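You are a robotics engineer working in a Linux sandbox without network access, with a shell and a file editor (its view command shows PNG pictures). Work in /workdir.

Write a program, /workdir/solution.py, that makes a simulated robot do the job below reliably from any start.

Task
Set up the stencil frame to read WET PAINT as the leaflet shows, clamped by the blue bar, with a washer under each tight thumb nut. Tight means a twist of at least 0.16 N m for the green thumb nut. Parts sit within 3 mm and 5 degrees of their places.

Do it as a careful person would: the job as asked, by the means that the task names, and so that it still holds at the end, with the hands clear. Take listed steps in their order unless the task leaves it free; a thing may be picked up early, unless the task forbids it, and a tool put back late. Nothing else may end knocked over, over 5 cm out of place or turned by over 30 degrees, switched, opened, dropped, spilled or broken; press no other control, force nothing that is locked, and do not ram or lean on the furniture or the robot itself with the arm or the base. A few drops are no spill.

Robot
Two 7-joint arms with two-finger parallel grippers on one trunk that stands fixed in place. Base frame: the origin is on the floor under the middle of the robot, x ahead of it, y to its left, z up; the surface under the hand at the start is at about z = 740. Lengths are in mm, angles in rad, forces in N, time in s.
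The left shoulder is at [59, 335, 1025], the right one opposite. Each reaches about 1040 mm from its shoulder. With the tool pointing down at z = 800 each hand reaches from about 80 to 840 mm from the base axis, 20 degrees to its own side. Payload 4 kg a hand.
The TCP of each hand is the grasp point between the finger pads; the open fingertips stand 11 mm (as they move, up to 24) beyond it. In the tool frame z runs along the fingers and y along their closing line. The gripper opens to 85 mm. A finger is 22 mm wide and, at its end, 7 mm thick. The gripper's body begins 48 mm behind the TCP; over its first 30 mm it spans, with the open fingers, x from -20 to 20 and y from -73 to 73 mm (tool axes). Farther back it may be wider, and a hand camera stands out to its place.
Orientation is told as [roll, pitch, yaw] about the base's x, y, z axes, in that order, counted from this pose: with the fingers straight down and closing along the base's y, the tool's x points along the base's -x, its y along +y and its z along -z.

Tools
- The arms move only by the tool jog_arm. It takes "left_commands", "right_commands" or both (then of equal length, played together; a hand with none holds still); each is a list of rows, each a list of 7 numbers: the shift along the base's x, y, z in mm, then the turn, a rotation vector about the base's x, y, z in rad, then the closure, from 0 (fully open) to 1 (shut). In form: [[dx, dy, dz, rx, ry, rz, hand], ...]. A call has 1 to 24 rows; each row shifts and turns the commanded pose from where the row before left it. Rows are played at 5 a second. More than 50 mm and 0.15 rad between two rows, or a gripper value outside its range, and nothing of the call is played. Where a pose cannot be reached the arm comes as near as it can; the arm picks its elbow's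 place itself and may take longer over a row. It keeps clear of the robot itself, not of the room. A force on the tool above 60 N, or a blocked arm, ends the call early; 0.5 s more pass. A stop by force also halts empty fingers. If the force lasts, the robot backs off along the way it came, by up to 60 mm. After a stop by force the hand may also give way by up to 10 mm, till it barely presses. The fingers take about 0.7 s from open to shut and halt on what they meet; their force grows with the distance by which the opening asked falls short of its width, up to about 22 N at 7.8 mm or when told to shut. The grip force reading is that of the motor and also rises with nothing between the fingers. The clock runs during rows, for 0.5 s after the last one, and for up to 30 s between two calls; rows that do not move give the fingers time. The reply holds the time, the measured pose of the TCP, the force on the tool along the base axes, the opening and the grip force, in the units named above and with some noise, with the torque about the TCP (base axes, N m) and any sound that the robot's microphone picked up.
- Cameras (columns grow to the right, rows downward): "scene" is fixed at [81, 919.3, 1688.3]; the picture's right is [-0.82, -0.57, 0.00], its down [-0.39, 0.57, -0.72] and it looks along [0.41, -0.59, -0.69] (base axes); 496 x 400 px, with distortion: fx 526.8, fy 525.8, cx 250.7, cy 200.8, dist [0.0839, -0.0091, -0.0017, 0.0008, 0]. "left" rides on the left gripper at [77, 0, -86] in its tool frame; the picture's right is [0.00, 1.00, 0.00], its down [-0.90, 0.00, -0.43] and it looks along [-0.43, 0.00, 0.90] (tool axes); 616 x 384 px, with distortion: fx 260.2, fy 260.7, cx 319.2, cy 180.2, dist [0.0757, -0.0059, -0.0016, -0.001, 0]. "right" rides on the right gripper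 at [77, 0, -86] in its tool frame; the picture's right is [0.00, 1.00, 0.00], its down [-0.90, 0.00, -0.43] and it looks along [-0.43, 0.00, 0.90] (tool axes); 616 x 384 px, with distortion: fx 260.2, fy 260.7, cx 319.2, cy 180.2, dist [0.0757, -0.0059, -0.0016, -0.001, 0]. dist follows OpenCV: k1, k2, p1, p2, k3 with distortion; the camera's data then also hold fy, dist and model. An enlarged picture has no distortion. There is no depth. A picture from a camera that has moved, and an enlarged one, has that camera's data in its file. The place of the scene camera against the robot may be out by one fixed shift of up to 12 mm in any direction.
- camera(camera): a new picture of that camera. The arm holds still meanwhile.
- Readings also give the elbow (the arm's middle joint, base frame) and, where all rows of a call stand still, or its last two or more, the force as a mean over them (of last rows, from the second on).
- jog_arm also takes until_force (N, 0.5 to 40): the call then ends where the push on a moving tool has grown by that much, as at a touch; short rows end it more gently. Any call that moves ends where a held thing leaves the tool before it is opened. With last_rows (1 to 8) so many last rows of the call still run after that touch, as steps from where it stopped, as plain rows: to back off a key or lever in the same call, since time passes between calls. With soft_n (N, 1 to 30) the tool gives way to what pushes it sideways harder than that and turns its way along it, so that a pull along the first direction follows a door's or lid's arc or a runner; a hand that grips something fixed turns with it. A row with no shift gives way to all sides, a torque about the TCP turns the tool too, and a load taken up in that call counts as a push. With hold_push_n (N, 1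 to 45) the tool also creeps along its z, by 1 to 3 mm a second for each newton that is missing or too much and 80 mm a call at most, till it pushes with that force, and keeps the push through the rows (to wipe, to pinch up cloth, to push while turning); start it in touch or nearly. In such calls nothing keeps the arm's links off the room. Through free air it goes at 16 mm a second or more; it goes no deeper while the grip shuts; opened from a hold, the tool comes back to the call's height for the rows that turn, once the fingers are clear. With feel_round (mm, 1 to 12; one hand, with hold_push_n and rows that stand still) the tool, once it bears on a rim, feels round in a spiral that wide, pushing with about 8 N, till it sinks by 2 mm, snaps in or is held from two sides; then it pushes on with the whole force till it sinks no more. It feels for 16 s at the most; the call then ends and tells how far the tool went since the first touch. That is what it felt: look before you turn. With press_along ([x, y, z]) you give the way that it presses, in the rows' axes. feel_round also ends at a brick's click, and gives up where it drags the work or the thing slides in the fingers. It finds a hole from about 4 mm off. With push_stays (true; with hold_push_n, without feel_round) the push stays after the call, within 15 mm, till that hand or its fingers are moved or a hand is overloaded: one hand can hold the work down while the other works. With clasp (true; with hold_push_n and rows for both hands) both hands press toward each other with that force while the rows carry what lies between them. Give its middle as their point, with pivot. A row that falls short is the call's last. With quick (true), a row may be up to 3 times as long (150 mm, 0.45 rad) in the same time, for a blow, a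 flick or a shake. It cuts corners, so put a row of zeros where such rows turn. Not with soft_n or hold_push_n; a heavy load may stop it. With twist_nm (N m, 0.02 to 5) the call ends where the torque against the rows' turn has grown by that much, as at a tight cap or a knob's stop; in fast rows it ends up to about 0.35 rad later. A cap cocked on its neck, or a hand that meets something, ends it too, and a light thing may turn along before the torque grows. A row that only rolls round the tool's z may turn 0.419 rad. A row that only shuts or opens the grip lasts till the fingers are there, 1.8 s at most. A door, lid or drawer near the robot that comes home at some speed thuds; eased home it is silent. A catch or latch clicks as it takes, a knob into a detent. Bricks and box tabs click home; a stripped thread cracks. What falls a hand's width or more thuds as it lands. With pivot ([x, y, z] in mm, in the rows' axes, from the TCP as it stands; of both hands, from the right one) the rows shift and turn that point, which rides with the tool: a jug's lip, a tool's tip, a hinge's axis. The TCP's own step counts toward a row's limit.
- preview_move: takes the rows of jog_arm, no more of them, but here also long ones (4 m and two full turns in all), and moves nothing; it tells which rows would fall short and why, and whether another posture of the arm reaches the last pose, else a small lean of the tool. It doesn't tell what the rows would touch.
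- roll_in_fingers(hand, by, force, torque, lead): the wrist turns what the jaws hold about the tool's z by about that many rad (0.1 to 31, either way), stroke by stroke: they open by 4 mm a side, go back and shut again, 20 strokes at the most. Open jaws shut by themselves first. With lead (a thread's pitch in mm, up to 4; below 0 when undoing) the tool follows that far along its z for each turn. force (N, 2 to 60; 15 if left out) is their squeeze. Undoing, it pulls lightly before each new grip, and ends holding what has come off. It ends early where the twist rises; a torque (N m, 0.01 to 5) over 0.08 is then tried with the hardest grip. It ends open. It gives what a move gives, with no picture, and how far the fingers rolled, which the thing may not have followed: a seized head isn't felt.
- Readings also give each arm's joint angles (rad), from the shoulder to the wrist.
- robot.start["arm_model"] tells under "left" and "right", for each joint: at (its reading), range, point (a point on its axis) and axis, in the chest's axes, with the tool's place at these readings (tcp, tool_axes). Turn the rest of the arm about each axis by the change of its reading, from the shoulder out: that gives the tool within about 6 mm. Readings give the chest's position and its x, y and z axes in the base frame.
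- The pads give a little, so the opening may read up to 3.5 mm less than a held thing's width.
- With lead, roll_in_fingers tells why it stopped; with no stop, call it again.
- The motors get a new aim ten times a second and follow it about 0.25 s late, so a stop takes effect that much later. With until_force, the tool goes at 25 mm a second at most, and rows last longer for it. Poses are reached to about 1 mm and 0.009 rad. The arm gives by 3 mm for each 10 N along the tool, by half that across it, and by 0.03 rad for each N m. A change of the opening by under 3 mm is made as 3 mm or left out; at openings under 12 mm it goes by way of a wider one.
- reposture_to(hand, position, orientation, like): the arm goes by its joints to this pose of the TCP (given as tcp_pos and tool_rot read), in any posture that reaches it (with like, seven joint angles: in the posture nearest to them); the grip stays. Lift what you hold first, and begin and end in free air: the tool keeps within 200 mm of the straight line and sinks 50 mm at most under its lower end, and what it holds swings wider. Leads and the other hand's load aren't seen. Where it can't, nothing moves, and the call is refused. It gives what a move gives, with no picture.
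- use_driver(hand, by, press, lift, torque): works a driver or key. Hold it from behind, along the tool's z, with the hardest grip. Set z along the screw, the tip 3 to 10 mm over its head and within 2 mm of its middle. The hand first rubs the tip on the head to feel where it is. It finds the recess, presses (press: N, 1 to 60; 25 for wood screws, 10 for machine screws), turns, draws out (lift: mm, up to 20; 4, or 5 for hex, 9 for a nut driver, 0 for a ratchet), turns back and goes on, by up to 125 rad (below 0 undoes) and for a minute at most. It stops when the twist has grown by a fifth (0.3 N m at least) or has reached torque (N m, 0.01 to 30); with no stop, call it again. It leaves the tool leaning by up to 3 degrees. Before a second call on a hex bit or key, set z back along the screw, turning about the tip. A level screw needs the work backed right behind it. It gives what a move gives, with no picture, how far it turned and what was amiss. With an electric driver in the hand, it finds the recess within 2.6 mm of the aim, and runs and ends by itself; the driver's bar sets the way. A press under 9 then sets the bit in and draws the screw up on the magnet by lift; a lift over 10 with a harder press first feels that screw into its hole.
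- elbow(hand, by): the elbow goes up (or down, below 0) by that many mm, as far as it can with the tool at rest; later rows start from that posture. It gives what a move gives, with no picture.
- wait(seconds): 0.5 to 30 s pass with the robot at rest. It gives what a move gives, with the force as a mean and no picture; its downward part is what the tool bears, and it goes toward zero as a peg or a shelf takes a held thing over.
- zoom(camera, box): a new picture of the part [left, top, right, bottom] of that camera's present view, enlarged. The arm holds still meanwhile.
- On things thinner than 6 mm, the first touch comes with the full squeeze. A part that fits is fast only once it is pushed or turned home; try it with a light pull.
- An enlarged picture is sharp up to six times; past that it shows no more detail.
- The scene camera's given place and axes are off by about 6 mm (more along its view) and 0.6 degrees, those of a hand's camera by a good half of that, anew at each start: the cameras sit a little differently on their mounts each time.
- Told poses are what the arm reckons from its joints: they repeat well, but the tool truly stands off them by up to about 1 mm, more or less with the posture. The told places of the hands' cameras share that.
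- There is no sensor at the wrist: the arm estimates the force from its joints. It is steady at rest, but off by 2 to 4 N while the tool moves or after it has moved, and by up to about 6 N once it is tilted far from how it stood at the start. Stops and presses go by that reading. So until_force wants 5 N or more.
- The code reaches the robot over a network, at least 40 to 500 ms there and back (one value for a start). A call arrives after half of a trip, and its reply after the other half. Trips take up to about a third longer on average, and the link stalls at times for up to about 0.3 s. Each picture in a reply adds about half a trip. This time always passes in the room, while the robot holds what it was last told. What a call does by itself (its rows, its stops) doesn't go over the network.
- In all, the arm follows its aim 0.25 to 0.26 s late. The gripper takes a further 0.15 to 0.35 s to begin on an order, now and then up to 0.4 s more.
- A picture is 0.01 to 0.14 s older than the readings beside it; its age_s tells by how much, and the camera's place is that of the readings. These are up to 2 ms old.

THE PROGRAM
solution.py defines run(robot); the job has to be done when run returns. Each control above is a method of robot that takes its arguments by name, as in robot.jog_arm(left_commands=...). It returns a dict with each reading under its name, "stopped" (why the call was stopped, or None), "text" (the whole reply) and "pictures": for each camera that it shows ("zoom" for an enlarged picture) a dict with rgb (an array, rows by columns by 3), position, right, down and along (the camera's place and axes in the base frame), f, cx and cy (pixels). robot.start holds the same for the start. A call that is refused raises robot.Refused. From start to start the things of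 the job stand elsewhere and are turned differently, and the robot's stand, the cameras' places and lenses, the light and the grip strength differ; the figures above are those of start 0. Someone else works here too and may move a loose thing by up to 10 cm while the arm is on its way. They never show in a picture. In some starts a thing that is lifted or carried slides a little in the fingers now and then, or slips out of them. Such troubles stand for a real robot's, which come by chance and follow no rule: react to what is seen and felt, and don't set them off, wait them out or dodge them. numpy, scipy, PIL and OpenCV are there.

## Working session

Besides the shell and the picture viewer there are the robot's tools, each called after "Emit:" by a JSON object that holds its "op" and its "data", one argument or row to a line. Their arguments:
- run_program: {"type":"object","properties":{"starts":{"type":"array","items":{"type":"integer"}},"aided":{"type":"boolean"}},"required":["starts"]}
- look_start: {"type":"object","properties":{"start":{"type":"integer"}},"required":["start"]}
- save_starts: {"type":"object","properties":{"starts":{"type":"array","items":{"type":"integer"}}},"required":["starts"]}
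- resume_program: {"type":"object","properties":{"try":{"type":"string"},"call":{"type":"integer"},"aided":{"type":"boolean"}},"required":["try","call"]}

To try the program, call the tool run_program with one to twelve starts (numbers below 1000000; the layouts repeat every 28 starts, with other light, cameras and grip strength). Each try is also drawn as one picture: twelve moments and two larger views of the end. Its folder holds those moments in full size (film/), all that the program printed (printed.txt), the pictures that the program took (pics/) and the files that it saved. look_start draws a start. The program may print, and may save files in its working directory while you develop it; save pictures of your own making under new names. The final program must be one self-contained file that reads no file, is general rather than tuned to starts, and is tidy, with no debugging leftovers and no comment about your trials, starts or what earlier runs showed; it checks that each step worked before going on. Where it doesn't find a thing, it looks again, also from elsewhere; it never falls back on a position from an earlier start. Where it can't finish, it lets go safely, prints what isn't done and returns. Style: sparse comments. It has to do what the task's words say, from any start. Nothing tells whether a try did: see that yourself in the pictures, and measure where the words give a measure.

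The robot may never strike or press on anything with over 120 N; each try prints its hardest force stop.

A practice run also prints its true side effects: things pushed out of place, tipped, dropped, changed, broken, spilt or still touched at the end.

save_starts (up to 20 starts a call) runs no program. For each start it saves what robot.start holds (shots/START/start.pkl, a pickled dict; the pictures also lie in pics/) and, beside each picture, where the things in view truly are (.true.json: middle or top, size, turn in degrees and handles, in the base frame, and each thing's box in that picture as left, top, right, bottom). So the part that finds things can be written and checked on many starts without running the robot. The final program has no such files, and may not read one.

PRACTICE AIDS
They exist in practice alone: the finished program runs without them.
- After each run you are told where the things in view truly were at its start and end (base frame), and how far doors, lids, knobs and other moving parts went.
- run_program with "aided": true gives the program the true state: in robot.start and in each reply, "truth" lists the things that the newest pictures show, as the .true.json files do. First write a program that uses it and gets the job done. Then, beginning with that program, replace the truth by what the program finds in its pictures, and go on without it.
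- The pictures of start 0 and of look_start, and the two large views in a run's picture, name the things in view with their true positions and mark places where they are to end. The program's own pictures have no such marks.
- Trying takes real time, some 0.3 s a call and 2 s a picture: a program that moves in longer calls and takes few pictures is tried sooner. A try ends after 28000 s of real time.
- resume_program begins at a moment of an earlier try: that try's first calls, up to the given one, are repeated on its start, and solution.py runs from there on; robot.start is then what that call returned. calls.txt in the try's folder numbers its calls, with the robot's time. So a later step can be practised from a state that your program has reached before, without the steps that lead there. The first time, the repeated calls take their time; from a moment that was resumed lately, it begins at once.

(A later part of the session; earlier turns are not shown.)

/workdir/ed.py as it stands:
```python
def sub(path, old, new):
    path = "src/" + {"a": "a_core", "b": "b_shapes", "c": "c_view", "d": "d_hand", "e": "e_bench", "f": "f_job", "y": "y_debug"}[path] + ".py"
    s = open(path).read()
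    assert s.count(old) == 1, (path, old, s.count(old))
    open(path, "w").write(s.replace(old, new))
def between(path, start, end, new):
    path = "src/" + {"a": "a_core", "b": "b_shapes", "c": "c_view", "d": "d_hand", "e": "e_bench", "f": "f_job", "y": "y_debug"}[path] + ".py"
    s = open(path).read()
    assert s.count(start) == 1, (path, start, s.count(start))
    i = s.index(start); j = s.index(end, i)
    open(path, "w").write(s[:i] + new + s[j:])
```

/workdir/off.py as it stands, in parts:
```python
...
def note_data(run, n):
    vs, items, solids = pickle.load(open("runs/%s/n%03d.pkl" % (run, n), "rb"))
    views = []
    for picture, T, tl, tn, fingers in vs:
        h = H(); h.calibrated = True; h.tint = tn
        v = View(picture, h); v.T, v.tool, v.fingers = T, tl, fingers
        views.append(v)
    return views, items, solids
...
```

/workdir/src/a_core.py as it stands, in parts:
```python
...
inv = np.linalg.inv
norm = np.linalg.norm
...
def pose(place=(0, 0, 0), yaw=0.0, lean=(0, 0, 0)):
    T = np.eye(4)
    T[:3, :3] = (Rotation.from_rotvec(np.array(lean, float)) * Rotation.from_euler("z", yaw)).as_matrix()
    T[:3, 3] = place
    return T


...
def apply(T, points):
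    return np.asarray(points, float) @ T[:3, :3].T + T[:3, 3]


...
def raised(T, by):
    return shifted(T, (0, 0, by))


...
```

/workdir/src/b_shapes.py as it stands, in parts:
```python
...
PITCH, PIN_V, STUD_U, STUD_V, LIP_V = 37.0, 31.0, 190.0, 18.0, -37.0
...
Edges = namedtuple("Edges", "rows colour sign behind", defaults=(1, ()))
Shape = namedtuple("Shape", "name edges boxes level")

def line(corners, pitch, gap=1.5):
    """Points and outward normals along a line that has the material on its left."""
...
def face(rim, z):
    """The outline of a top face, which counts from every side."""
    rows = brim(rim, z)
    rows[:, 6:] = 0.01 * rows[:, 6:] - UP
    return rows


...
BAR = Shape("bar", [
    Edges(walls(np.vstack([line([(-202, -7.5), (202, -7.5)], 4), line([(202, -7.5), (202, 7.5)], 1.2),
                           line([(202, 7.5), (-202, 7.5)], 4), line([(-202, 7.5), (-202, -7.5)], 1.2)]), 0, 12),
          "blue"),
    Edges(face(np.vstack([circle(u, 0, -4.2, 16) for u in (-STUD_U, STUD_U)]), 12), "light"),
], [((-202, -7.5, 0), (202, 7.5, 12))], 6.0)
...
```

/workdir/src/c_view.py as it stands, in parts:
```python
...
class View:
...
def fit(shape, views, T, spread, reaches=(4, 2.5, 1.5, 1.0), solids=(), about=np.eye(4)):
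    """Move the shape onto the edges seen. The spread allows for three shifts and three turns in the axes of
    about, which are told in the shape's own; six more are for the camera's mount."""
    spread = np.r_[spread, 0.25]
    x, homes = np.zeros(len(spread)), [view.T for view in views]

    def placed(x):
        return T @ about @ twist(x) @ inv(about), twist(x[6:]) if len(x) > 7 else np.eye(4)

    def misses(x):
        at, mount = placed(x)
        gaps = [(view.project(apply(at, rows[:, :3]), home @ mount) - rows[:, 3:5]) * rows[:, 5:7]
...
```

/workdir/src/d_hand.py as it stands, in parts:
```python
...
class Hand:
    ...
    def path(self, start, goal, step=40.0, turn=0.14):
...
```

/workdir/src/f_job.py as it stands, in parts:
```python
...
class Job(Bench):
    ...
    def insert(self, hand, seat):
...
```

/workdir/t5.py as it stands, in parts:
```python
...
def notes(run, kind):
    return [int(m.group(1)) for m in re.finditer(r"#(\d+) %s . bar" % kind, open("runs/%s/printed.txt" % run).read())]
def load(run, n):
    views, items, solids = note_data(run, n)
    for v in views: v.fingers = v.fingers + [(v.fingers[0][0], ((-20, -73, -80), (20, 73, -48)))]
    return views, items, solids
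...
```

View /tmp/a.png

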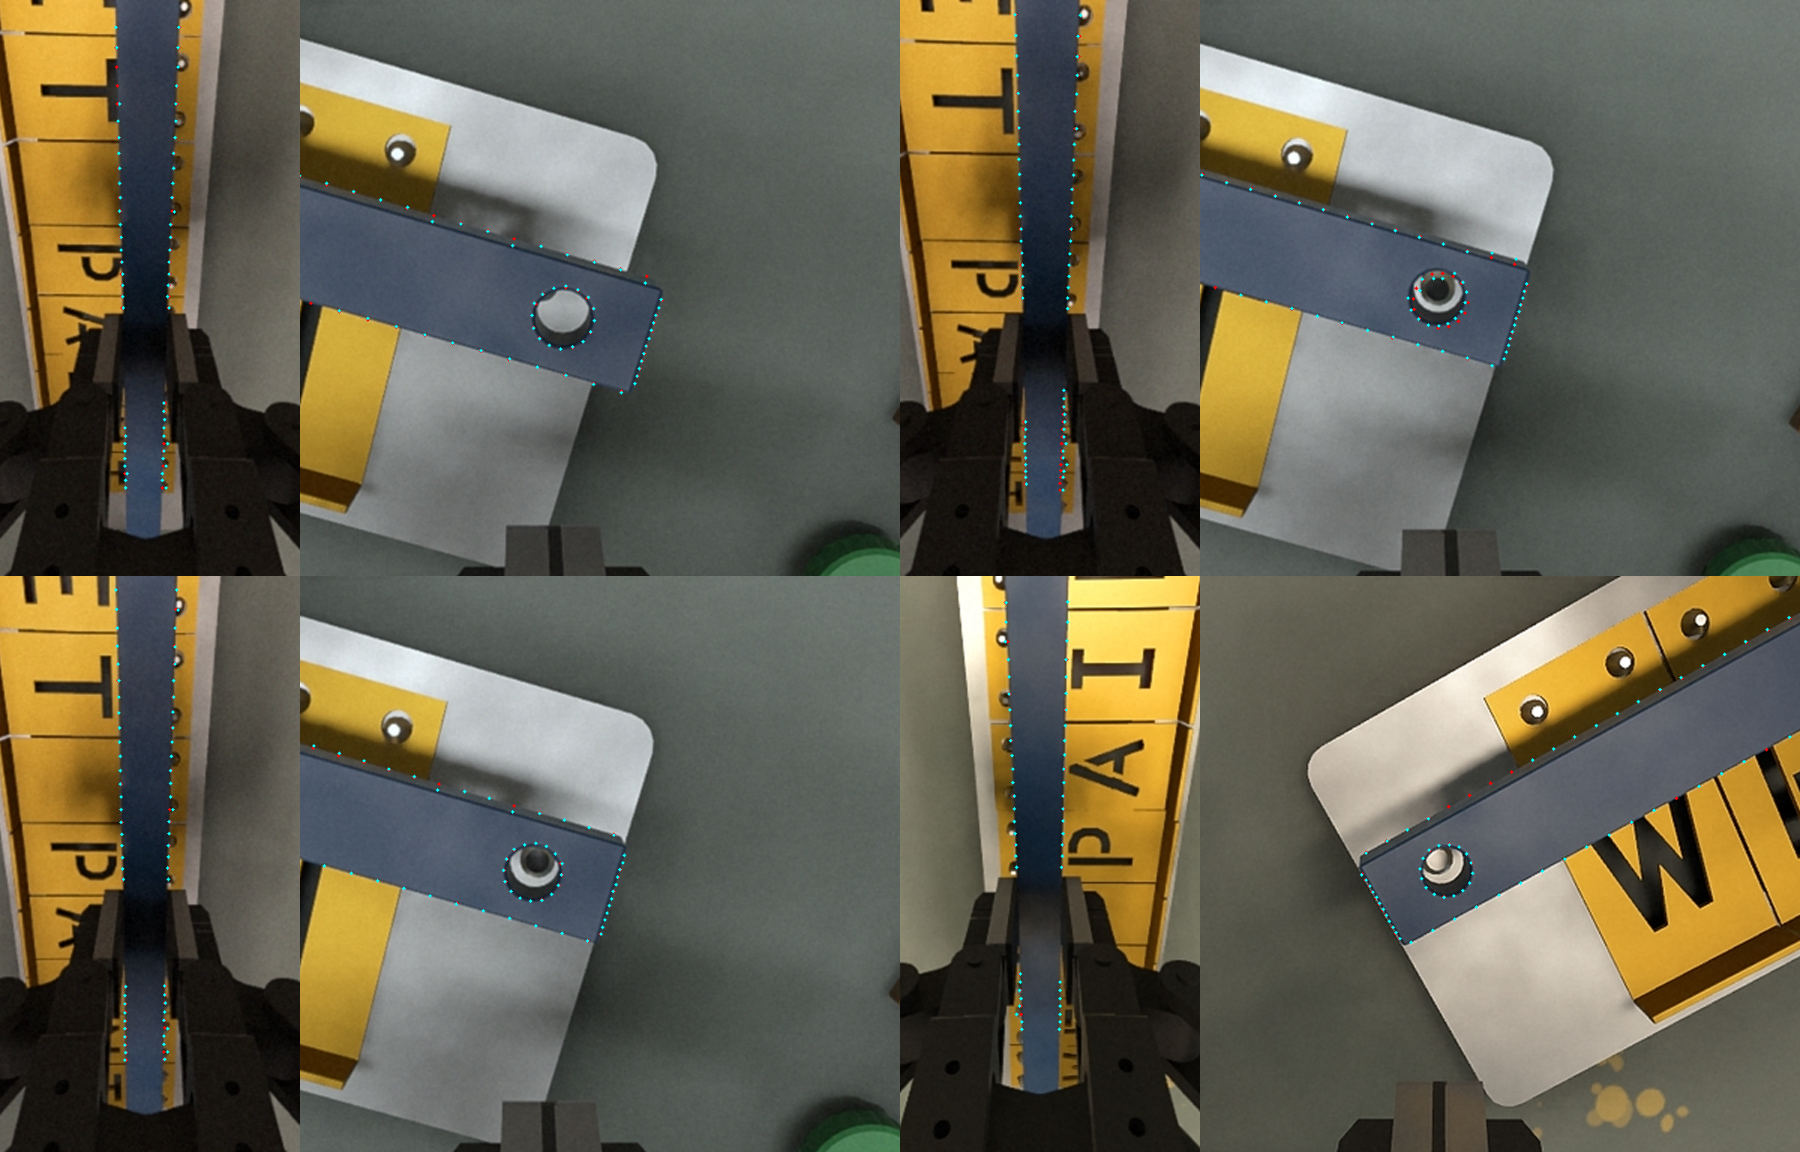

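```bash
cd /workdir && cat > t6.py <<'EOF'
from t5 import *
import t5
old2 = View.layer
def layer(self, colour):
    if colour.startswith("y") and colour != "yellow" and colour not in self.layers:
        rgb = cv2.GaussianBlur((self.picture["rgb"] / self.tint).astype(np.float32), (0, 0), 0.7)
        total = rgb.sum(2) + 20
        r, g, b = np.moveaxis(rgb / total[..., None], 2, 0)
        around = cv2.GaussianBlur(total, (0, 0), 12)
        if colour == "y1": L = 6 * np.maximum(b - r, 0) * total / around
        if colour == "y2": L = 6 * np.maximum((b - r) * total / around, -0.15)
        if colour == "y3": L = 10 * np.maximum((b - g) * total / around, -0.06)
        self.layers[colour] = L.astype(np.float32)
    return old2(self, colour)
View.layer = layer
rim = np.vstack([line([(-202, -7.5), (202, -7.5)], 4), line([(202, -7.5), (202, 7.5)], 1.2), line([(202, 7.5), (-202, 7.5)], 4), line([(-202, 7.5), (-202, -7.5)], 1.2)])
def top(colour): return Shape("bar", [Edges(face(rim, 12), colour), BAR.edges[1]], BAR.boxes, 12.0)
if __name__ == "__main__":
  for run in ("029_start6", "033_start0", "033_start2", "033_start4", "033_start7"):
    first = {}
    for n in notes(run, "grip"):
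        views, items, solids = load(run, n)
        tool_ = views[0].tool
        out = []
        for colour in ("x1", "y1", "y2", "y3"):
            T0 = items[0][1]
            pads = inv(T0) @ tool_ @ pose((0, 0, 18))
            f = fit(top(colour), views, T0, [4, 0.5, 1.5, 0.002, 0.1, 0.01], (10, 7, 4, 2.5, 1.5, 1), solids, pads)
            ends = apply(inv(tool_) @ f.T, [(-190, 0, 0), (190, 0, 0)])
            ends = ends[ends[:, 0].argsort()]
            out.append("%s q%.2f %4.1f y %4.1f %4.1f z %4.1f %4.1f" % (colour, f.quality, ends[:, 0].mean(), *ends[:, 1], *ends[:, 2]))
        print(run[9:], n, " | ".join(out))
EOF
python t6.py
```

```text
6 125 x1 q0.87  2.2 y  0.1  0.0 z 27.9 30.2 | y1 q0.88  1.9 y -0.0  0.1 z 27.8 34.6 | y2 q0.91  2.0 y  0.1  0.0 z 28.0 32.5 | y3 q0.88  2.1 y  0.3 -0.2 z 28.6 32.2
6 128 x1 q0.94  1.5 y -0.4  0.6 z 29.3 29.7 | y1 q0.84  1.2 y -0.3  0.9 z 29.7 36.0 | y2 q0.95  1.4 y -0.4  0.7 z 29.5 32.1 | y3 q0.89  1.4 y -0.2  0.6 z 29.9 32.6
6 131 x1 q0.96 -2.6 y -0.4  0.5 z 28.3 30.3 | y1 q0.88 -2.9 y -0.6  0.6 z 27.8 36.4 | y2 q0.96 -2.8 y -0.5  0.5 z 28.1 32.7 | y3 q0.89 -2.7 y -0.3  0.4 z 28.7 33.1
6 134 x1 q0.97  1.4 y -0.6  0.7 z 29.1 30.4 | y1 q0.90  1.1 y -0.8  1.1 z 28.6 36.6 | y2 q0.95  1.2 y -0.6  0.8 z 29.0 33.3 | y3 q0.95  1.2 y -0.4  0.7 z 29.5 33.2
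6 137 x1 q0.79  1.3 y -0.5  0.6 z 28.1 30.1 | y1 q0.85  1.0 y -0.5  0.8 z 28.0 36.5 | y2 q0.80  1.2 y -0.5  0.6 z 28.3 32.8 | y3 q0.76  1.2 y -0.3  0.5 z 28.8 33.1
0 140 x1 q0.48 -1.3 y -12.3  6.0 z  5.6 48.6 | y1 q0.89 -1.6 y  0.6 -0.7 z 29.5 33.2 | y2 q0.56 -1.5 y -12.2  6.0 z  5.7 48.9 | y3 q0.88 -1.5 y  0.8 -0.8 z 29.9 30.9
0 143 x1 q0.86 -1.2 y  0.5 -0.3 z 28.2 30.8 | y1 q0.87 -1.6 y  0.6 -0.6 z 28.3 34.7 | y2 q0.90 -1.4 y  0.4 -0.4 z 28.0 32.7 | y3 q0.84 -1.3 y  0.7 -0.6 z 28.9 31.9
0 146 x1 q0.85 -1.2 y  0.3 -0.1 z 28.1 30.6 | y1 q0.86 -1.5 y  0.1 -0.3 z 27.5 35.2 | y2 q0.91 -1.4 y  0.2 -0.2 z 27.9 32.6 | y3 q0.92 -1.4 y  0.4 -0.4 z 28.4 32.4
0 149 x1 q0.87 -1.5 y  0.5 -0.2 z 29.6 29.8 | y1 q0.90 -1.8 y  0.3 -0.2 z 28.9 34.6 | y2 q0.92 -1.6 y  0.4 -0.3 z 29.3 31.8 | y3 q0.92 -1.8 y  0.5 -0.4 z 29.6 31.5
0 152 x1 q0.80 -1.2 y  0.5 -0.2 z 26.9 31.5 | y1 q0.83 -1.5 y  0.8 -0.4 z 27.5 37.3 | y2 q0.80 -1.3 y  0.6 -0.3 z 27.2 33.3 | y3 q0.83 -1.2 y  0.8 -0.5 z 27.7 33.3
2 128 x1 q0.82  1.0 y  0.4 -0.8 z 26.4 35.4 | y1 q0.86  0.6 y  0.4 -0.8 z 26.4 42.1 | y2 q0.86  0.8 y  0.4 -0.7 z 26.4 39.5 | y3 q0.88  0.8 y  0.3 -0.6 z 27.0 40.1
2 131 x1 q0.83  0.5 y  0.7 -1.0 z 30.7 35.0 | y1 q0.91  0.1 y  0.9 -0.9 z 30.0 41.8 | y2 q0.92  0.3 y  0.8 -0.9 z 30.4 39.7 | y3 q0.88  0.4 y  0.7 -0.8 z 31.3 39.7
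2 134 x1 q0.87  0.2 y  0.9 -1.1 z 30.0 36.2 | y1 q0.90 -0.2 y  1.0 -1.1 z 29.2 41.7 | y2 q0.91  0.0 y  1.0 -1.0 z 29.5 40.2 | y3 q0.91 -0.0 y  0.9 -1.0 z 30.1 40.9
2 137 x1 q0.89  0.4 y  0.9 -1.2 z 29.8 34.9 | y1 q0.90  0.0 y  0.9 -1.2 z 29.3 41.0 | y2 q0.92  0.2 y  0.9 -1.1 z 29.5 38.9 | y3 q0.91  0.2 y  0.9 -1.1 z 30.0 39.4
2 140 x1 q0.89 -0.2 y  1.2 -1.7 z 18.7 45.4 | y1 q0.90 -0.8 y  1.2 -1.7 z 17.9 51.5 | y2 q0.95 -0.5 y  1.2 -1.6 z 18.3 49.5 | y3 q0.88 -0.5 y  1.1 -1.5 z 19.1 50.0
2 143 x1 q0.91 -0.5 y  1.0 -1.5 z 18.0 47.6 | y1 q0.88 -1.1 y  1.1 -1.5 z 17.1 53.1 | y2 q0.92 -0.9 y  1.1 -1.4 z 17.7 51.4 | y3 q0.88 -0.9 y  1.0 -1.3 z 18.2 52.2
2 146 x1 q0.82 -0.1 y  0.8 -1.5 z 19.1 47.4 | y1 q0.88 -0.7 y  1.1 -1.5 z 17.7 54.6 | y2 q0.90 -0.5 y  1.0 -1.4 z 18.4 52.5 | y3 q0.88 -0.6 y  0.9 -1.3 z 19.0 53.0
2 149 x1 q0.76 -0.3 y  0.6 -1.5 z 18.1 44.9 | y1 q0.85 -0.9 y  0.6 -1.4 z 17.9 49.5 | y2 q0.91 -0.7 y  0.7 -1.5 z 17.7 49.2 | y3 q0.81 -0.6 y  0.4 -1.3 z 19.4 48.2
4 130 x1 q0.69  0.1 y -0.5 -0.3 z 27.6 32.1 | y1 q0.70  0.1 y -0.3 -0.9 z 27.8 31.7 | y2 q0.77  0.0 y -0.4 -0.3 z 27.7 32.4 | y3 q0.81  0.1 y -0.3 -0.5 z 27.8 31.8
4 133 x1 q0.71 -0.4 y -0.7 -0.2 z 27.2 31.3 | y1 q0.75 -0.3 y -1.5 -0.6 z 26.1 30.9 | y2 q0.82 -0.4 y -1.0 -0.2 z 26.6 31.8 | y3 q0.83 -0.3 y -1.1 -0.2 z 26.5 31.6
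4 136 x1 q0.72  0.1 y -0.7 -0.2 z 27.2 31.5 | y1 q0.76  0.1 y -1.3 -0.4 z 26.3 32.0 | y2 q0.83  0.0 y -0.9 -0.2 z 26.9 32.4 | y3 q0.86  0.0 y -0.9 -0.3 z 26.8 32.2
4 139 x1 q0.84 -0.6 y -0.5 -0.3 z 27.1 31.5 | y1 q0.83 -0.9 y  0.1 -0.6 z 28.0 35.5 | y2 q0.88 -0.7 y -0.4 -0.3 z 27.2 33.7 | y3 q0.89 -0.7 y -0.4 -0.3 z 27.3 33.4
7 127 x1 q0.72 -0.5 y -1.1  0.2 z 20.6 44.4 | y1 q0.87 -0.9 y  0.7 -0.6 z 27.0 42.9 | y2 q0.73 -0.7 y -1.1  0.2 z 21.2 45.1 | y3 q0.83 -0.7 y  0.9 -0.8 z 27.7 38.2
7 130 x1 q0.74 -0.2 y  0.6 -0.5 z 26.5 36.8 | y1 q0.92 -0.6 y  0.6 -0.6 z 26.9 44.1 | y2 q0.80 -0.4 y  0.6 -0.6 z 26.7 39.7 | y3 q0.85 -1.3 y  0.3 -0.5 z 23.9 46.3
7 133 x1 q0.73 -0.5 y -0.2 -0.1 z 23.4 43.6 | y1 q0.87 -0.7 y  0.5 -0.5 z 26.4 44.1 | y2 q0.79 -0.5 y  0.5 -0.5 z 26.2 40.3 | y3 q0.79 -0.8 y  0.8 -0.6 z 27.1 42.5
7 136 x1 q0.73 -0.4 y  0.7 -0.5 z 25.4 37.6 | y1 q0.90 -0.8 y  0.8 -0.6 z 26.2 44.4 | y2 q0.84 -0.6 y  0.8 -0.6 z 25.6 40.5 | y3 q0.85 -0.6 y  1.0 -0.7 z 27.1 39.9
7 139 x1 q0.75 -0.0 y  0.9 -0.5 z 25.3 34.8 | y1 q0.91 -0.5 y  1.0 -0.7 z 26.0 41.0 | y2 q0.84 -0.2 y  1.0 -0.6 z 25.8 37.5 | y3 q0.83 -0.3 y  1.2 -0.7 z 26.7 37.6
7 142 x1 q0.73 -0.2 y  0.6 -0.2 z 26.3 37.2 | y1 q0.92 -0.7 y  0.7 -0.3 z 26.8 44.4 | y2 q0.85 -0.4 y  0.7 -0.4 z 27.0 39.3 | y3 q0.84 -0.4 y  0.9 -0.5 z 28.1 38.9
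7 147 x1 q0.72 -0.1 y -1.0  0.2 z 22.6 42.8 | y1 q0.88 -0.6 y  0.6 -0.5 z 28.8 40.1 | y2 q0.74 -0.2 y -1.2  0.3 z 22.2 42.6 | y3 q0.83 -0.4 y  0.9 -0.7 z 30.0 34.3
7 150 x1 q0.73 -0.1 y  0.6 -0.5 z 28.4 34.4 | y1 q0.91 -0.4 y  0.8 -0.7 z 29.5 40.6 | y2 q0.79 -0.2 y  0.7 -0.7 z 29.4 35.7 | y3 q0.82 -1.2 y -0.3 -0.2 z 23.8 44.3
7 153 x1 q0.75 -0.0 y -0.7  0.2 z 22.3 40.5 | y1 q0.88 -0.5 y  0.9 -0.6 z 28.7 40.1 | y2 q0.74 -0.2 y  0.3 -0.4 z 26.7 37.4 | y3 q0.81 -0.2 y  1.1 -0.8 z 29.9 35.0
7 156 x1 q0.81 -0.2 y  1.2 -0.7 z 30.1 33.2 | y1 q0.88 -0.6 y  1.1 -0.7 z 30.0 35.2 | y2 q0.92 -0.3 y  1.1 -0.8 z 30.4 34.5 | y3 q0.90 -0.2 y  1.4 -1.0 z 32.2 33.0
```

```bash
cd /workdir && cat > /tmp/e1.py <<'EOF'
import sys; sys.path.insert(0, "/workdir")
from ed import *
sub("b", '''Shape = namedtuple("Shape", "name edges boxes level")''', '''Shape = namedtuple("Shape", "name edges boxes level blur", defaults=(0.25,))''')
sub("c", "spread = np.r_[spread, 0.25]", "spread = np.r_[spread, shape.blur]")
EOF
python /tmp/e1.py; cat > t7.py <<'EOF'
from t6 import *
for run in ("029_start6", "033_start0", "033_start2", "033_start4", "033_start7"):
    for n in notes(run, "grip"):
        views, items, solids = load(run, n)
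        tool_ = views[0].tool
        out = []
        for colour, blur, zs in (("y1", 1.5, 1.5), ("y1", 1.5, 0.2), ("y1", 0.25, 0.2)):
            T0 = items[0][1]
            local = inv(tool_) @ T0; local[2, 3] = 28.8; T0 = tool_ @ local
            pads = inv(T0) @ tool_ @ pose((0, 0, 18))
            f = fit(top(colour)._replace(blur=blur), views, T0, [4, 0.5, zs, 0.002, 0.1, 0.01], (10, 7, 4, 2.5, 1.5, 1), solids, pads)
            ends = apply(inv(tool_) @ f.T, [(-190, 0, 0), (190, 0, 0)])
            ends = ends[ends[:, 0].argsort()]
            out.append("%s q%.2f %4.1f y %4.1f %4.1f z %4.1f %4.1f" % (colour, f.quality, ends[:, 0].mean(), *ends[:, 1], *ends[:, 2]))
        print(run[9:], n, " | ".join(out))
for run in ("028_start1", "029_start3", "029_start6", "033_start0", "033_start2", "033_start4", "033_start7"):
    for n in notes(run, "seated")[:2]:
        views, items, solids = load(run, n)
        frame = note_data(run, n - 1)[1][0][1]
        seat = pose((0, STUD_V, 13))
        end = np.sign(apply(inv(frame), views[0].T[:3, 3])[0])
        out = []
        for zs, dz in ((1.5, 0), (0.2, 0), (0.2, -5), (0.2, -12)):
            f = fit(top("y1")._replace(blur=1.5), views, frame @ raised(seat, dz), [1, 1, zs, 0.004, 0.001, 0.004], (3, 2, 1.5, 1), solids)
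            m = apply(inv(frame) @ f.T, (190 * end, 0, 0)) - apply(seat, (190 * end, 0, 0))
            out.append("q%.2f %4.1f %4.1f %4.1f" % (f.quality, *m))
        print(run[4:], n, " | ".join(out))
EOF
python t7.py
```

```text
6 125 y1 q0.87  1.9 y -0.1  0.1 z 27.5 34.6 | y1 q0.85  1.9 y -0.5  0.3 z 26.7 32.7 | y1 q0.86  1.9 y -0.5  0.2 z 26.8 32.7
6 128 y1 q0.84  1.2 y -0.4  0.9 z 29.6 35.8 | y1 q0.78  1.4 y -1.3  1.4 z 27.2 32.3 | y1 q0.79  1.4 y -1.3  1.4 z 27.2 32.2
6 131 y1 q0.87 -2.9 y -0.7  0.7 z 27.4 36.3 | y1 q0.85 -2.8 y -1.3  0.7 z 25.9 33.0 | y1 q0.82 -2.7 y -1.2  0.5 z 26.3 32.4
6 134 y1 q0.88  1.1 y -0.8  1.1 z 28.4 36.5 | y1 q0.86  1.2 y -1.6  1.4 z 26.5 33.2 | y1 q0.86  1.2 y -1.6  1.4 z 26.5 33.1
6 137 y1 q0.86  1.0 y -0.6  0.8 z 27.7 36.1 | y1 q0.80  1.1 y -1.4  1.2 z 25.1 33.8 | y1 q0.80  1.2 y -1.4  1.1 z 25.3 33.5
0 140 y1 q0.90 -1.6 y  0.5 -0.6 z 29.2 33.2 | y1 q0.84 -1.5 y  0.4 -0.9 z 29.2 30.5 | y1 q0.83 -1.5 y  0.5 -1.0 z 29.3 30.3
0 143 y1 q0.88 -1.6 y  0.4 -0.5 z 27.9 34.9 | y1 q0.81 -1.4 y -0.0 -0.5 z 27.1 32.3 | y1 q0.81 -1.4 y  0.1 -0.7 z 27.5 31.9
0 146 y1 q0.87 -1.5 y  0.0 -0.2 z 27.4 35.2 | y1 q0.82 -1.4 y -0.2 -0.4 z 27.1 32.1 | y1 q0.80 -1.4 y -0.1 -0.6 z 27.3 31.8
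0 149 y1 q0.90 -1.8 y  0.2 -0.2 z 28.7 34.6 | y1 q0.83 -1.7 y -0.0 -0.4 z 28.5 31.1 | y1 q0.81 -1.6 y  0.1 -0.6 z 28.8 30.6
0 152 y1 q0.84 -1.5 y  0.6 -0.3 z 27.2 37.1 | y1 q0.75 -1.4 y  0.4 -0.6 z 26.7 32.3 | y1 q0.75 -1.3 y  0.5 -0.8 z 27.0 31.8
2 128 y1 q0.87  0.7 y  0.4 -0.8 z 26.1 41.4 | y1 q0.82  1.0 y  0.7 -0.6 z 24.9 34.0 | y1 q0.82  1.0 y  0.7 -0.6 z 25.2 33.7
2 131 y1 q0.91  0.1 y  0.9 -1.0 z 29.7 41.0 | y1 q0.81  0.6 y  1.0 -0.3 z 30.4 27.9 | y1 q0.80  0.6 y  0.9 -0.2 z 30.3 27.9
2 134 y1 q0.90 -0.1 y  1.1 -1.2 z 28.9 41.0 | y1 q0.79  0.3 y  1.2 -0.6 z 28.9 29.6 | y1 q0.80  0.3 y  1.1 -0.5 z 29.0 29.2
2 137 y1 q0.89  0.1 y  1.0 -1.2 z 29.0 40.2 | y1 q0.83  0.4 y  1.2 -0.9 z 28.6 30.2 | y1 q0.82  0.4 y  1.1 -0.7 z 29.1 29.4
2 140 y1 q0.90 -0.7 y  1.3 -1.8 z 17.6 50.8 | y1 q0.84 -0.5 y  1.9 -2.1 z 13.3 45.4 | y1 q0.84 -0.4 y  1.8 -2.1 z 13.7 45.0
2 143 y1 q0.88 -1.1 y  1.2 -1.5 z 16.8 52.2 | y1 q0.79 -0.3 y  1.3 -0.9 z 16.8 41.6 | y1 q0.78 -0.3 y  1.2 -0.7 z 17.0 41.2
2 146 y1 q0.88 -0.7 y  1.1 -1.5 z 17.4 53.8 | y1 q0.75  0.3 y  1.2 -0.6 z 17.5 40.6 | y1 q0.72  0.3 y  1.2 -0.6 z 17.5 40.5
2 149 y1 q0.84 -0.9 y  0.7 -1.4 z 17.7 48.8 | y1 q0.77 -0.4 y  1.1 -1.9 z 16.5 41.7 | y1 q0.79 -0.4 y  1.0 -1.9 z 16.8 41.6
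4 130 y1 q0.70  0.1 y -0.4 -0.9 z 27.7 31.7 | y1 q0.69  0.1 y -0.3 -1.1 z 27.9 30.8 | y1 q0.69  0.1 y -0.3 -1.1 z 27.9 30.7
4 133 y1 q0.75 -0.3 y -1.5 -0.6 z 26.1 30.9 | y1 q0.75 -0.3 y -1.4 -0.6 z 26.1 31.1 | y1 q0.76 -0.3 y -1.4 -0.7 z 26.2 31.1
4 136 y1 q0.76  0.1 y -1.3 -0.4 z 26.3 32.2 | y1 q0.76  0.1 y -1.4 -0.4 z 26.3 31.7 | y1 q0.76  0.1 y -1.4 -0.5 z 26.3 31.6
4 139 y1 q0.86 -0.9 y -0.2 -0.4 z 27.5 35.6 | y1 q0.79 -0.9 y -1.5  0.3 z 25.8 33.4 | y1 q0.80 -0.9 y -1.6  0.4 z 25.6 33.7
7 127 y1 q0.87 -0.9 y  0.6 -0.6 z 26.9 42.3 | y1 q0.76 -0.4 y  0.5 -1.4 z 26.7 31.7 | y1 q0.77 -0.4 y  0.6 -1.6 z 27.0 31.3
7 130 y1 q0.92 -0.6 y  0.6 -0.6 z 26.6 43.4 | y1 q0.80 -0.2 y  0.2 -0.7 z 25.3 33.2 | y1 q0.81 -0.1 y  0.5 -1.4 z 26.9 31.4
7 133 y1 q0.87 -0.7 y  0.5 -0.5 z 26.2 43.5 | y1 q0.79 -0.4 y  0.0 -0.6 z 24.8 33.9 | y1 q0.81 -0.3 y  0.3 -1.1 z 26.0 32.5
7 136 y1 q0.92 -0.8 y  0.8 -0.6 z 25.9 43.6 | y1 q0.83 -0.5 y  0.5 -0.9 z 25.4 33.1 | y1 q0.83 -0.4 y  0.6 -1.2 z 26.0 32.4
7 139 y1 q0.91 -0.5 y  1.0 -0.7 z 25.9 40.5 | y1 q0.85 -0.2 y  0.7 -1.0 z 25.3 33.1 | y1 q0.85 -0.1 y  0.8 -1.2 z 25.7 32.7
7 142 y1 q0.92 -0.7 y  0.6 -0.3 z 26.7 43.9 | y1 q0.80 -0.4 y  0.3 -0.6 z 26.1 32.6 | y1 q0.82 -0.2 y  0.5 -1.1 z 26.9 31.6
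7 147 y1 q0.88 -0.5 y  0.6 -0.5 z 28.6 39.1 | y1 q0.76 -0.3 y  0.4 -0.9 z 28.1 30.5 | y1 q0.77 -0.2 y  0.5 -1.3 z 28.7 29.7
7 150 y1 q0.90 -0.4 y  0.7 -0.7 z 29.4 39.9 | y1 q0.79 -0.1 y  0.4 -1.0 z 28.5 30.0 | y1 q0.78 -0.0 y  0.6 -1.3 z 29.5 28.9
7 153 y1 q0.90 -0.4 y  0.8 -0.6 z 28.5 39.4 | y1 q0.81 -0.2 y  0.5 -0.8 z 27.5 31.0 | y1 q0.85 -0.2 y  0.6 -1.1 z 28.2 30.3
7 156 y1 q0.87 -0.6 y  1.0 -0.7 z 29.6 34.7 | y1 q0.85 -0.5 y  0.7 -0.6 z 28.6 29.6 | y1 q0.86 -0.5 y  0.7 -0.7 z 29.0 29.3
start1 142 q0.91  2.5 -0.3 -2.6 | q0.89  2.4 -0.3 -1.0 | q0.94  2.5 -0.3 -4.4 | q0.48  3.0 -0.5 -12.0
start3 140 q0.74 -0.9 -0.9 -1.0 | q0.73 -0.9 -0.8 -0.3 | q0.69 -0.9 -2.3 -5.1 | q0.58 -0.4 -1.3 -11.8
start6 140 q0.94  0.5 -0.5 -2.4 | q0.94  0.5 -0.6 -0.8 | q0.94  0.4 -0.3 -4.4 | q0.58  0.2  1.4 -11.6
start0 154 q0.97 -0.2  0.1 -2.3 | q0.98 -0.1  0.8 -0.1 | q0.97 -0.3 -0.7 -4.9 | q0.93 -0.6 -2.7 -11.7
start0 156 q0.94 -0.4 -0.4  0.8 | q0.94 -0.3 -0.6  0.1 | q0.95 -0.1 -2.0 -4.8 | q0.87  0.3 -4.0 -11.8
start2 151 q0.95 -0.3  1.4 -2.1 | q0.97 -0.3  0.5 -0.1 | q0.94 -0.4  2.7 -4.9 | q0.26 -1.3  1.4 -12.0
start2 153 q0.88 -0.1  0.8 -0.0 | q0.88 -0.1  0.8 -0.0 | q0.89  0.1  0.3 -4.8 | q0.90  0.5 -0.3 -11.8
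start4 141 q0.91 -0.0  0.4  0.2 | q0.90 -0.1  0.4  0.0 | q0.91 -0.3 -0.1 -4.8 | q0.88 -0.7 -0.6 -11.9
start4 143 q0.95  0.1 -0.1 -1.4 | q0.96  0.1 -0.8 -0.1 | q0.95  0.3  2.0 -4.8 | q0.35  1.3 -0.2 -12.0
start7 158 q0.94 -0.2  1.1 -0.6 | q0.93 -0.1  1.2 -0.1 | q0.93 -0.3  0.5 -4.9 | q0.90 -0.6 -0.4 -11.7
start7 160 q0.98  0.2 -0.7 -1.8 | q0.97  0.1 -0.2 -0.1 | q0.97  0.2 -1.6 -4.8 | q0.93  0.4 -3.3 -11.8
```

```bash
cd /workdir && cat > t7.py <<'EOF'
from t6 import *
def top2(h, e=202, pitch=4):
    rim = np.vstack([line([(-e, -h), (e, -h)], pitch), line([(e, -h), (e, h)], 1.2), line([(e, h), (-e, h)], pitch), line([(-e, h), (-e, -h)], 1.2)])
    return Shape("bar", [Edges(face(rim, 12), "y1"), BAR.edges[1]], BAR.boxes, 12.0)
if __name__ == "__main__":
  for run in ("028_start1", "029_start3", "029_start6", "033_start0", "033_start2", "033_start4", "033_start7"):
    for n in notes(run, "grip")[:6]:
        views, items, solids = load(run, n)
        tool_ = views[0].tool
        out = []
        for h, zs in ((7.25, 1.5), (7.1, 1.5), (7.2, 0.5)):
            T0 = items[0][1]
            local = inv(tool_) @ T0; local[2, 3] = 28.8; T0 = tool_ @ local
            pads = inv(T0) @ tool_ @ pose((0, 0, 18))
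            f = fit(top2(h, 201.8), views, T0, [4, 0.5, zs, 0.002, 0.1, 0.01], (10, 7, 4, 2.5, 1.5, 1), solids, pads)
            ends = apply(inv(tool_) @ f.T, [(-190, 0, 0), (190, 0, 0)])
            ends = ends[ends[:, 0].argsort()]
            out.append("q%.2f %4.1f y %4.1f %4.1f z %4.1f %4.1f" % (f.quality, ends[:, 0].mean(), *ends[:, 1], *ends[:, 2]))
        frame = note_data(run, n - 2)[1][0][1]
        stud = apply(frame, [(-190, 18, 43), (190, 18, 43)]); eye = views[1].T[:3, 3]; d = eye - stud[norm(stud - eye, axis=1).argmin()]
        print(run[9:], n, " | ".join(out), "sight", np.round(frame[:3, :3].T @ d))
EOF
python t7.py
```

```text
1 127 q0.88 -0.1 y  0.8 -0.1 z 27.8 33.8 | q0.88 -0.0 y  0.9 -0.2 z 27.5 33.8 | q0.87 -0.1 y  0.9 -0.2 z 27.4 33.5 sight [  1.  52. 162.]
1 130 q0.93 -0.1 y  0.9 -0.3 z 27.1 35.2 | q0.93 -0.1 y  1.0 -0.3 z 26.9 34.8 | q0.93 -0.1 y  1.1 -0.4 z 26.7 34.6 sight [  1.  52. 162.]
1 133 q0.94 -0.1 y  0.8 -0.3 z 27.5 35.3 | q0.95 -0.0 y  1.0 -0.4 z 27.1 35.2 | q0.95 -0.0 y  1.1 -0.4 z 27.0 34.6 sight [  1.  52. 162.]
1 136 q0.95  0.1 y  1.0 -0.5 z 27.5 35.2 | q0.92  0.2 y  1.1 -0.5 z 27.3 34.8 | q0.95  0.2 y  1.2 -0.6 z 27.1 34.4 sight [  1.  52. 162.]
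1 139 q0.83  0.0 y  1.3 -0.7 z 24.2 35.8 | q0.83  0.1 y  1.4 -0.7 z 24.0 35.3 | q0.83  0.1 y  1.4 -0.7 z 23.9 35.4 sight [  1.  52. 162.]
3 128 q0.65  1.4 y -0.2  0.6 z 27.8 34.2 | q0.68  1.4 y -0.1  0.4 z 27.7 33.0 | q0.63  1.4 y -0.4  0.7 z 27.5 33.1 sight [  1. -62. 172.]
3 131 q0.65  0.7 y -0.4  0.4 z 25.7 36.5 | q0.64  0.8 y -0.4  0.4 z 25.5 32.8 | q0.69  0.8 y -1.1  0.9 z 24.1 34.8 sight [  1. -62. 172.]
3 134 q0.65  1.0 y -0.9  0.8 z 25.6 34.9 | q0.71  1.0 y -1.0  0.8 z 25.2 35.4 | q0.69  1.0 y -1.3  1.1 z 24.7 35.2 sight [  1. -62. 172.]
3 137 q0.76  0.8 y -0.7  0.5 z 25.5 39.0 | q0.74  0.8 y -0.9  0.6 z 25.0 39.0 | q0.76  0.8 y -1.1  0.7 z 24.7 38.0 sight [  0. -62. 172.]
6 125 q0.88  1.8 y -0.6  0.5 z 26.3 35.2 | q0.88  1.9 y -0.7  0.5 z 26.3 34.9 | q0.88  1.8 y -0.8  0.6 z 26.0 34.7 sight [  1.  53. 169.]
6 128 q0.88  1.1 y -1.1  1.1 z 27.3 36.6 | q0.88  1.2 y -1.3  1.2 z 27.0 35.9 | q0.89  1.2 y -1.4  1.3 z 26.7 34.7 sight [  1.  53. 169.]
6 131 q0.93 -3.0 y -1.3  1.1 z 25.8 36.5 | q0.93 -2.9 y -1.4  1.1 z 25.7 36.3 | q0.93 -2.9 y -1.6  1.2 z 25.2 35.7 sight [  0.  53. 169.]
6 134 q0.89  1.0 y -1.4  1.3 z 26.8 37.2 | q0.91  1.1 y -1.4  1.3 z 26.8 36.4 | q0.92  1.1 y -1.7  1.5 z 26.2 35.8 sight [  1.  53. 169.]
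6 137 q0.83  0.9 y -1.5  1.3 z 24.9 36.4 | q0.83  1.0 y -1.5  1.3 z 24.6 36.4 | q0.82  1.0 y -1.7  1.5 z 24.1 35.9 sight [  1.  53. 169.]
0 140 q0.90 -1.6 y  0.0 -0.2 z 28.2 34.0 | q0.90 -1.6 y -0.2 -0.1 z 28.0 34.1 | q0.90 -1.6 y -0.1 -0.2 z 28.1 33.4 sight [ -1.  56. 159.]
0 143 q0.87 -1.6 y -0.2 -0.0 z 26.5 35.8 | q0.89 -1.6 y -0.4  0.1 z 26.3 35.8 | q0.88 -1.6 y -0.4  0.0 z 26.2 35.2 sight [ -1.  56. 159.]
0 146 q0.90 -1.6 y -0.5  0.2 z 26.2 36.0 | q0.89 -1.5 y -0.7  0.3 z 25.9 36.0 | q0.90 -1.5 y -0.7  0.3 z 25.9 35.2 sight [ -1.  56. 159.]
0 149 q0.91 -1.9 y -0.2  0.1 z 27.8 35.0 | q0.92 -1.8 y -0.4  0.2 z 27.4 34.9 | q0.90 -1.8 y -0.5  0.2 z 27.3 34.4 sight [ -1.  55. 159.]
0 152 q0.81 -1.6 y -0.2  0.2 z 24.7 37.4 | q0.79 -1.5 y -0.5  0.4 z 24.0 37.0 | q0.81 -1.5 y -0.5  0.4 z 24.0 36.7 sight [ -1.  55. 159.]
2 128 q0.86  0.7 y  0.8 -0.9 z 23.7 41.5 | q0.85  0.9 y  1.1 -1.0 z 22.4 40.6 | q0.86  0.9 y  1.0 -1.0 z 22.8 38.9 sight [ -3.  21. 175.]
2 131 q0.91  0.1 y  1.2 -1.1 z 27.7 40.8 | q0.91  0.2 y  1.4 -1.2 z 26.6 40.4 | q0.88  0.3 y  1.5 -1.2 z 26.2 37.4 sight [ -3.  21. 175.]
2 134 q0.89 -0.2 y  1.4 -1.3 z 26.5 41.2 | q0.87 -0.1 y  1.6 -1.4 z 25.4 40.9 | q0.88  0.0 y  1.7 -1.4 z 25.2 38.3 sight [ -3.  21. 175.]
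2 137 q0.89  0.0 y  1.3 -1.4 z 26.8 40.3 | q0.89  0.1 y  1.5 -1.5 z 25.7 39.8 | q0.89  0.2 y  1.6 -1.4 z 25.6 37.1 sight [ -3.  21. 175.]
2 140 q0.91 -0.9 y  1.6 -1.9 z 15.3 51.0 | q0.90 -0.8 y  1.8 -1.9 z 14.4 50.0 | q0.90 -0.7 y  1.9 -2.0 z 13.4 48.2 sight [ -3.  21. 175.]
2 143 q0.87 -1.2 y  1.6 -1.7 z 14.6 52.5 | q0.86 -1.1 y  1.7 -1.7 z 13.6 52.0 | q0.87 -1.0 y  1.8 -1.7 z 13.8 49.2 sight [ -3.  21. 175.]
4 130 q0.73 -0.0 y -0.5 -0.7 z 27.6 32.3 | q0.75 -0.0 y -0.5 -0.7 z 27.5 32.7 | q0.74 -0.0 y -0.5 -0.7 z 27.5 32.3 sight [  0. -97. 149.]
4 133 q0.77 -0.4 y -1.7 -0.2 z 25.7 31.7 | q0.78 -0.4 y -1.7 -0.1 z 25.7 32.0 | q0.77 -0.4 y -1.7 -0.2 z 25.7 31.8 sight [  0. -97. 149.]
4 136 q0.79 -0.0 y -1.4 -0.2 z 26.1 32.9 | q0.80 -0.0 y -1.4 -0.2 z 26.2 33.2 | q0.79 -0.0 y -1.5 -0.2 z 26.1 32.8 sight [  0. -97. 149.]
4 139 q0.83 -0.9 y -1.0  0.0 z 26.2 35.7 | q0.81 -0.9 y -1.3  0.1 z 25.9 35.6 | q0.82 -0.9 y -1.4  0.2 z 25.7 35.2 sight [  0. -97. 149.]
7 127 q0.82 -0.9 y  0.1 -0.4 z 24.5 42.5 | q0.82 -0.9 y -0.2 -0.3 z 23.1 42.0 | q0.83 -0.8 y -0.2 -0.4 z 23.3 39.4 sight [  1.  25. 170.]
7 130 q0.88 -0.8 y  0.2 -0.4 z 23.9 43.9 | q0.86 -0.8 y -0.1 -0.3 z 22.4 43.7 | q0.89 -0.7 y -0.1 -0.3 z 22.4 40.5 sight [  1.  25. 170.]
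7 133 q0.87 -0.8 y  0.1 -0.3 z 23.7 44.0 | q0.86 -0.7 y -0.2 -0.2 z 22.5 44.0 | q0.86 -0.6 y -0.2 -0.3 z 22.5 40.6 sight [  1.  25. 170.]
7 136 q0.91 -0.8 y  0.4 -0.4 z 23.4 43.3 | q0.89 -0.7 y  0.1 -0.3 z 22.2 42.4 | q0.91 -0.7 y  0.1 -0.3 z 22.4 39.6 sight [  1.  25. 170.]
7 139 q0.90 -0.5 y  0.5 -0.4 z 23.2 41.2 | q0.90 -0.4 y  0.2 -0.2 z 21.9 41.3 | q0.91 -0.3 y  0.3 -0.4 z 22.5 38.7 sight [  1.  25. 170.]
7 142 q0.90 -0.7 y  0.2 -0.1 z 24.3 43.7 | q0.88 -0.7 y -0.0 -0.0 z 23.0 43.2 | q0.89 -0.6 y -0.1 -0.1 z 23.0 40.6 sight [  1.  25. 170.]
```

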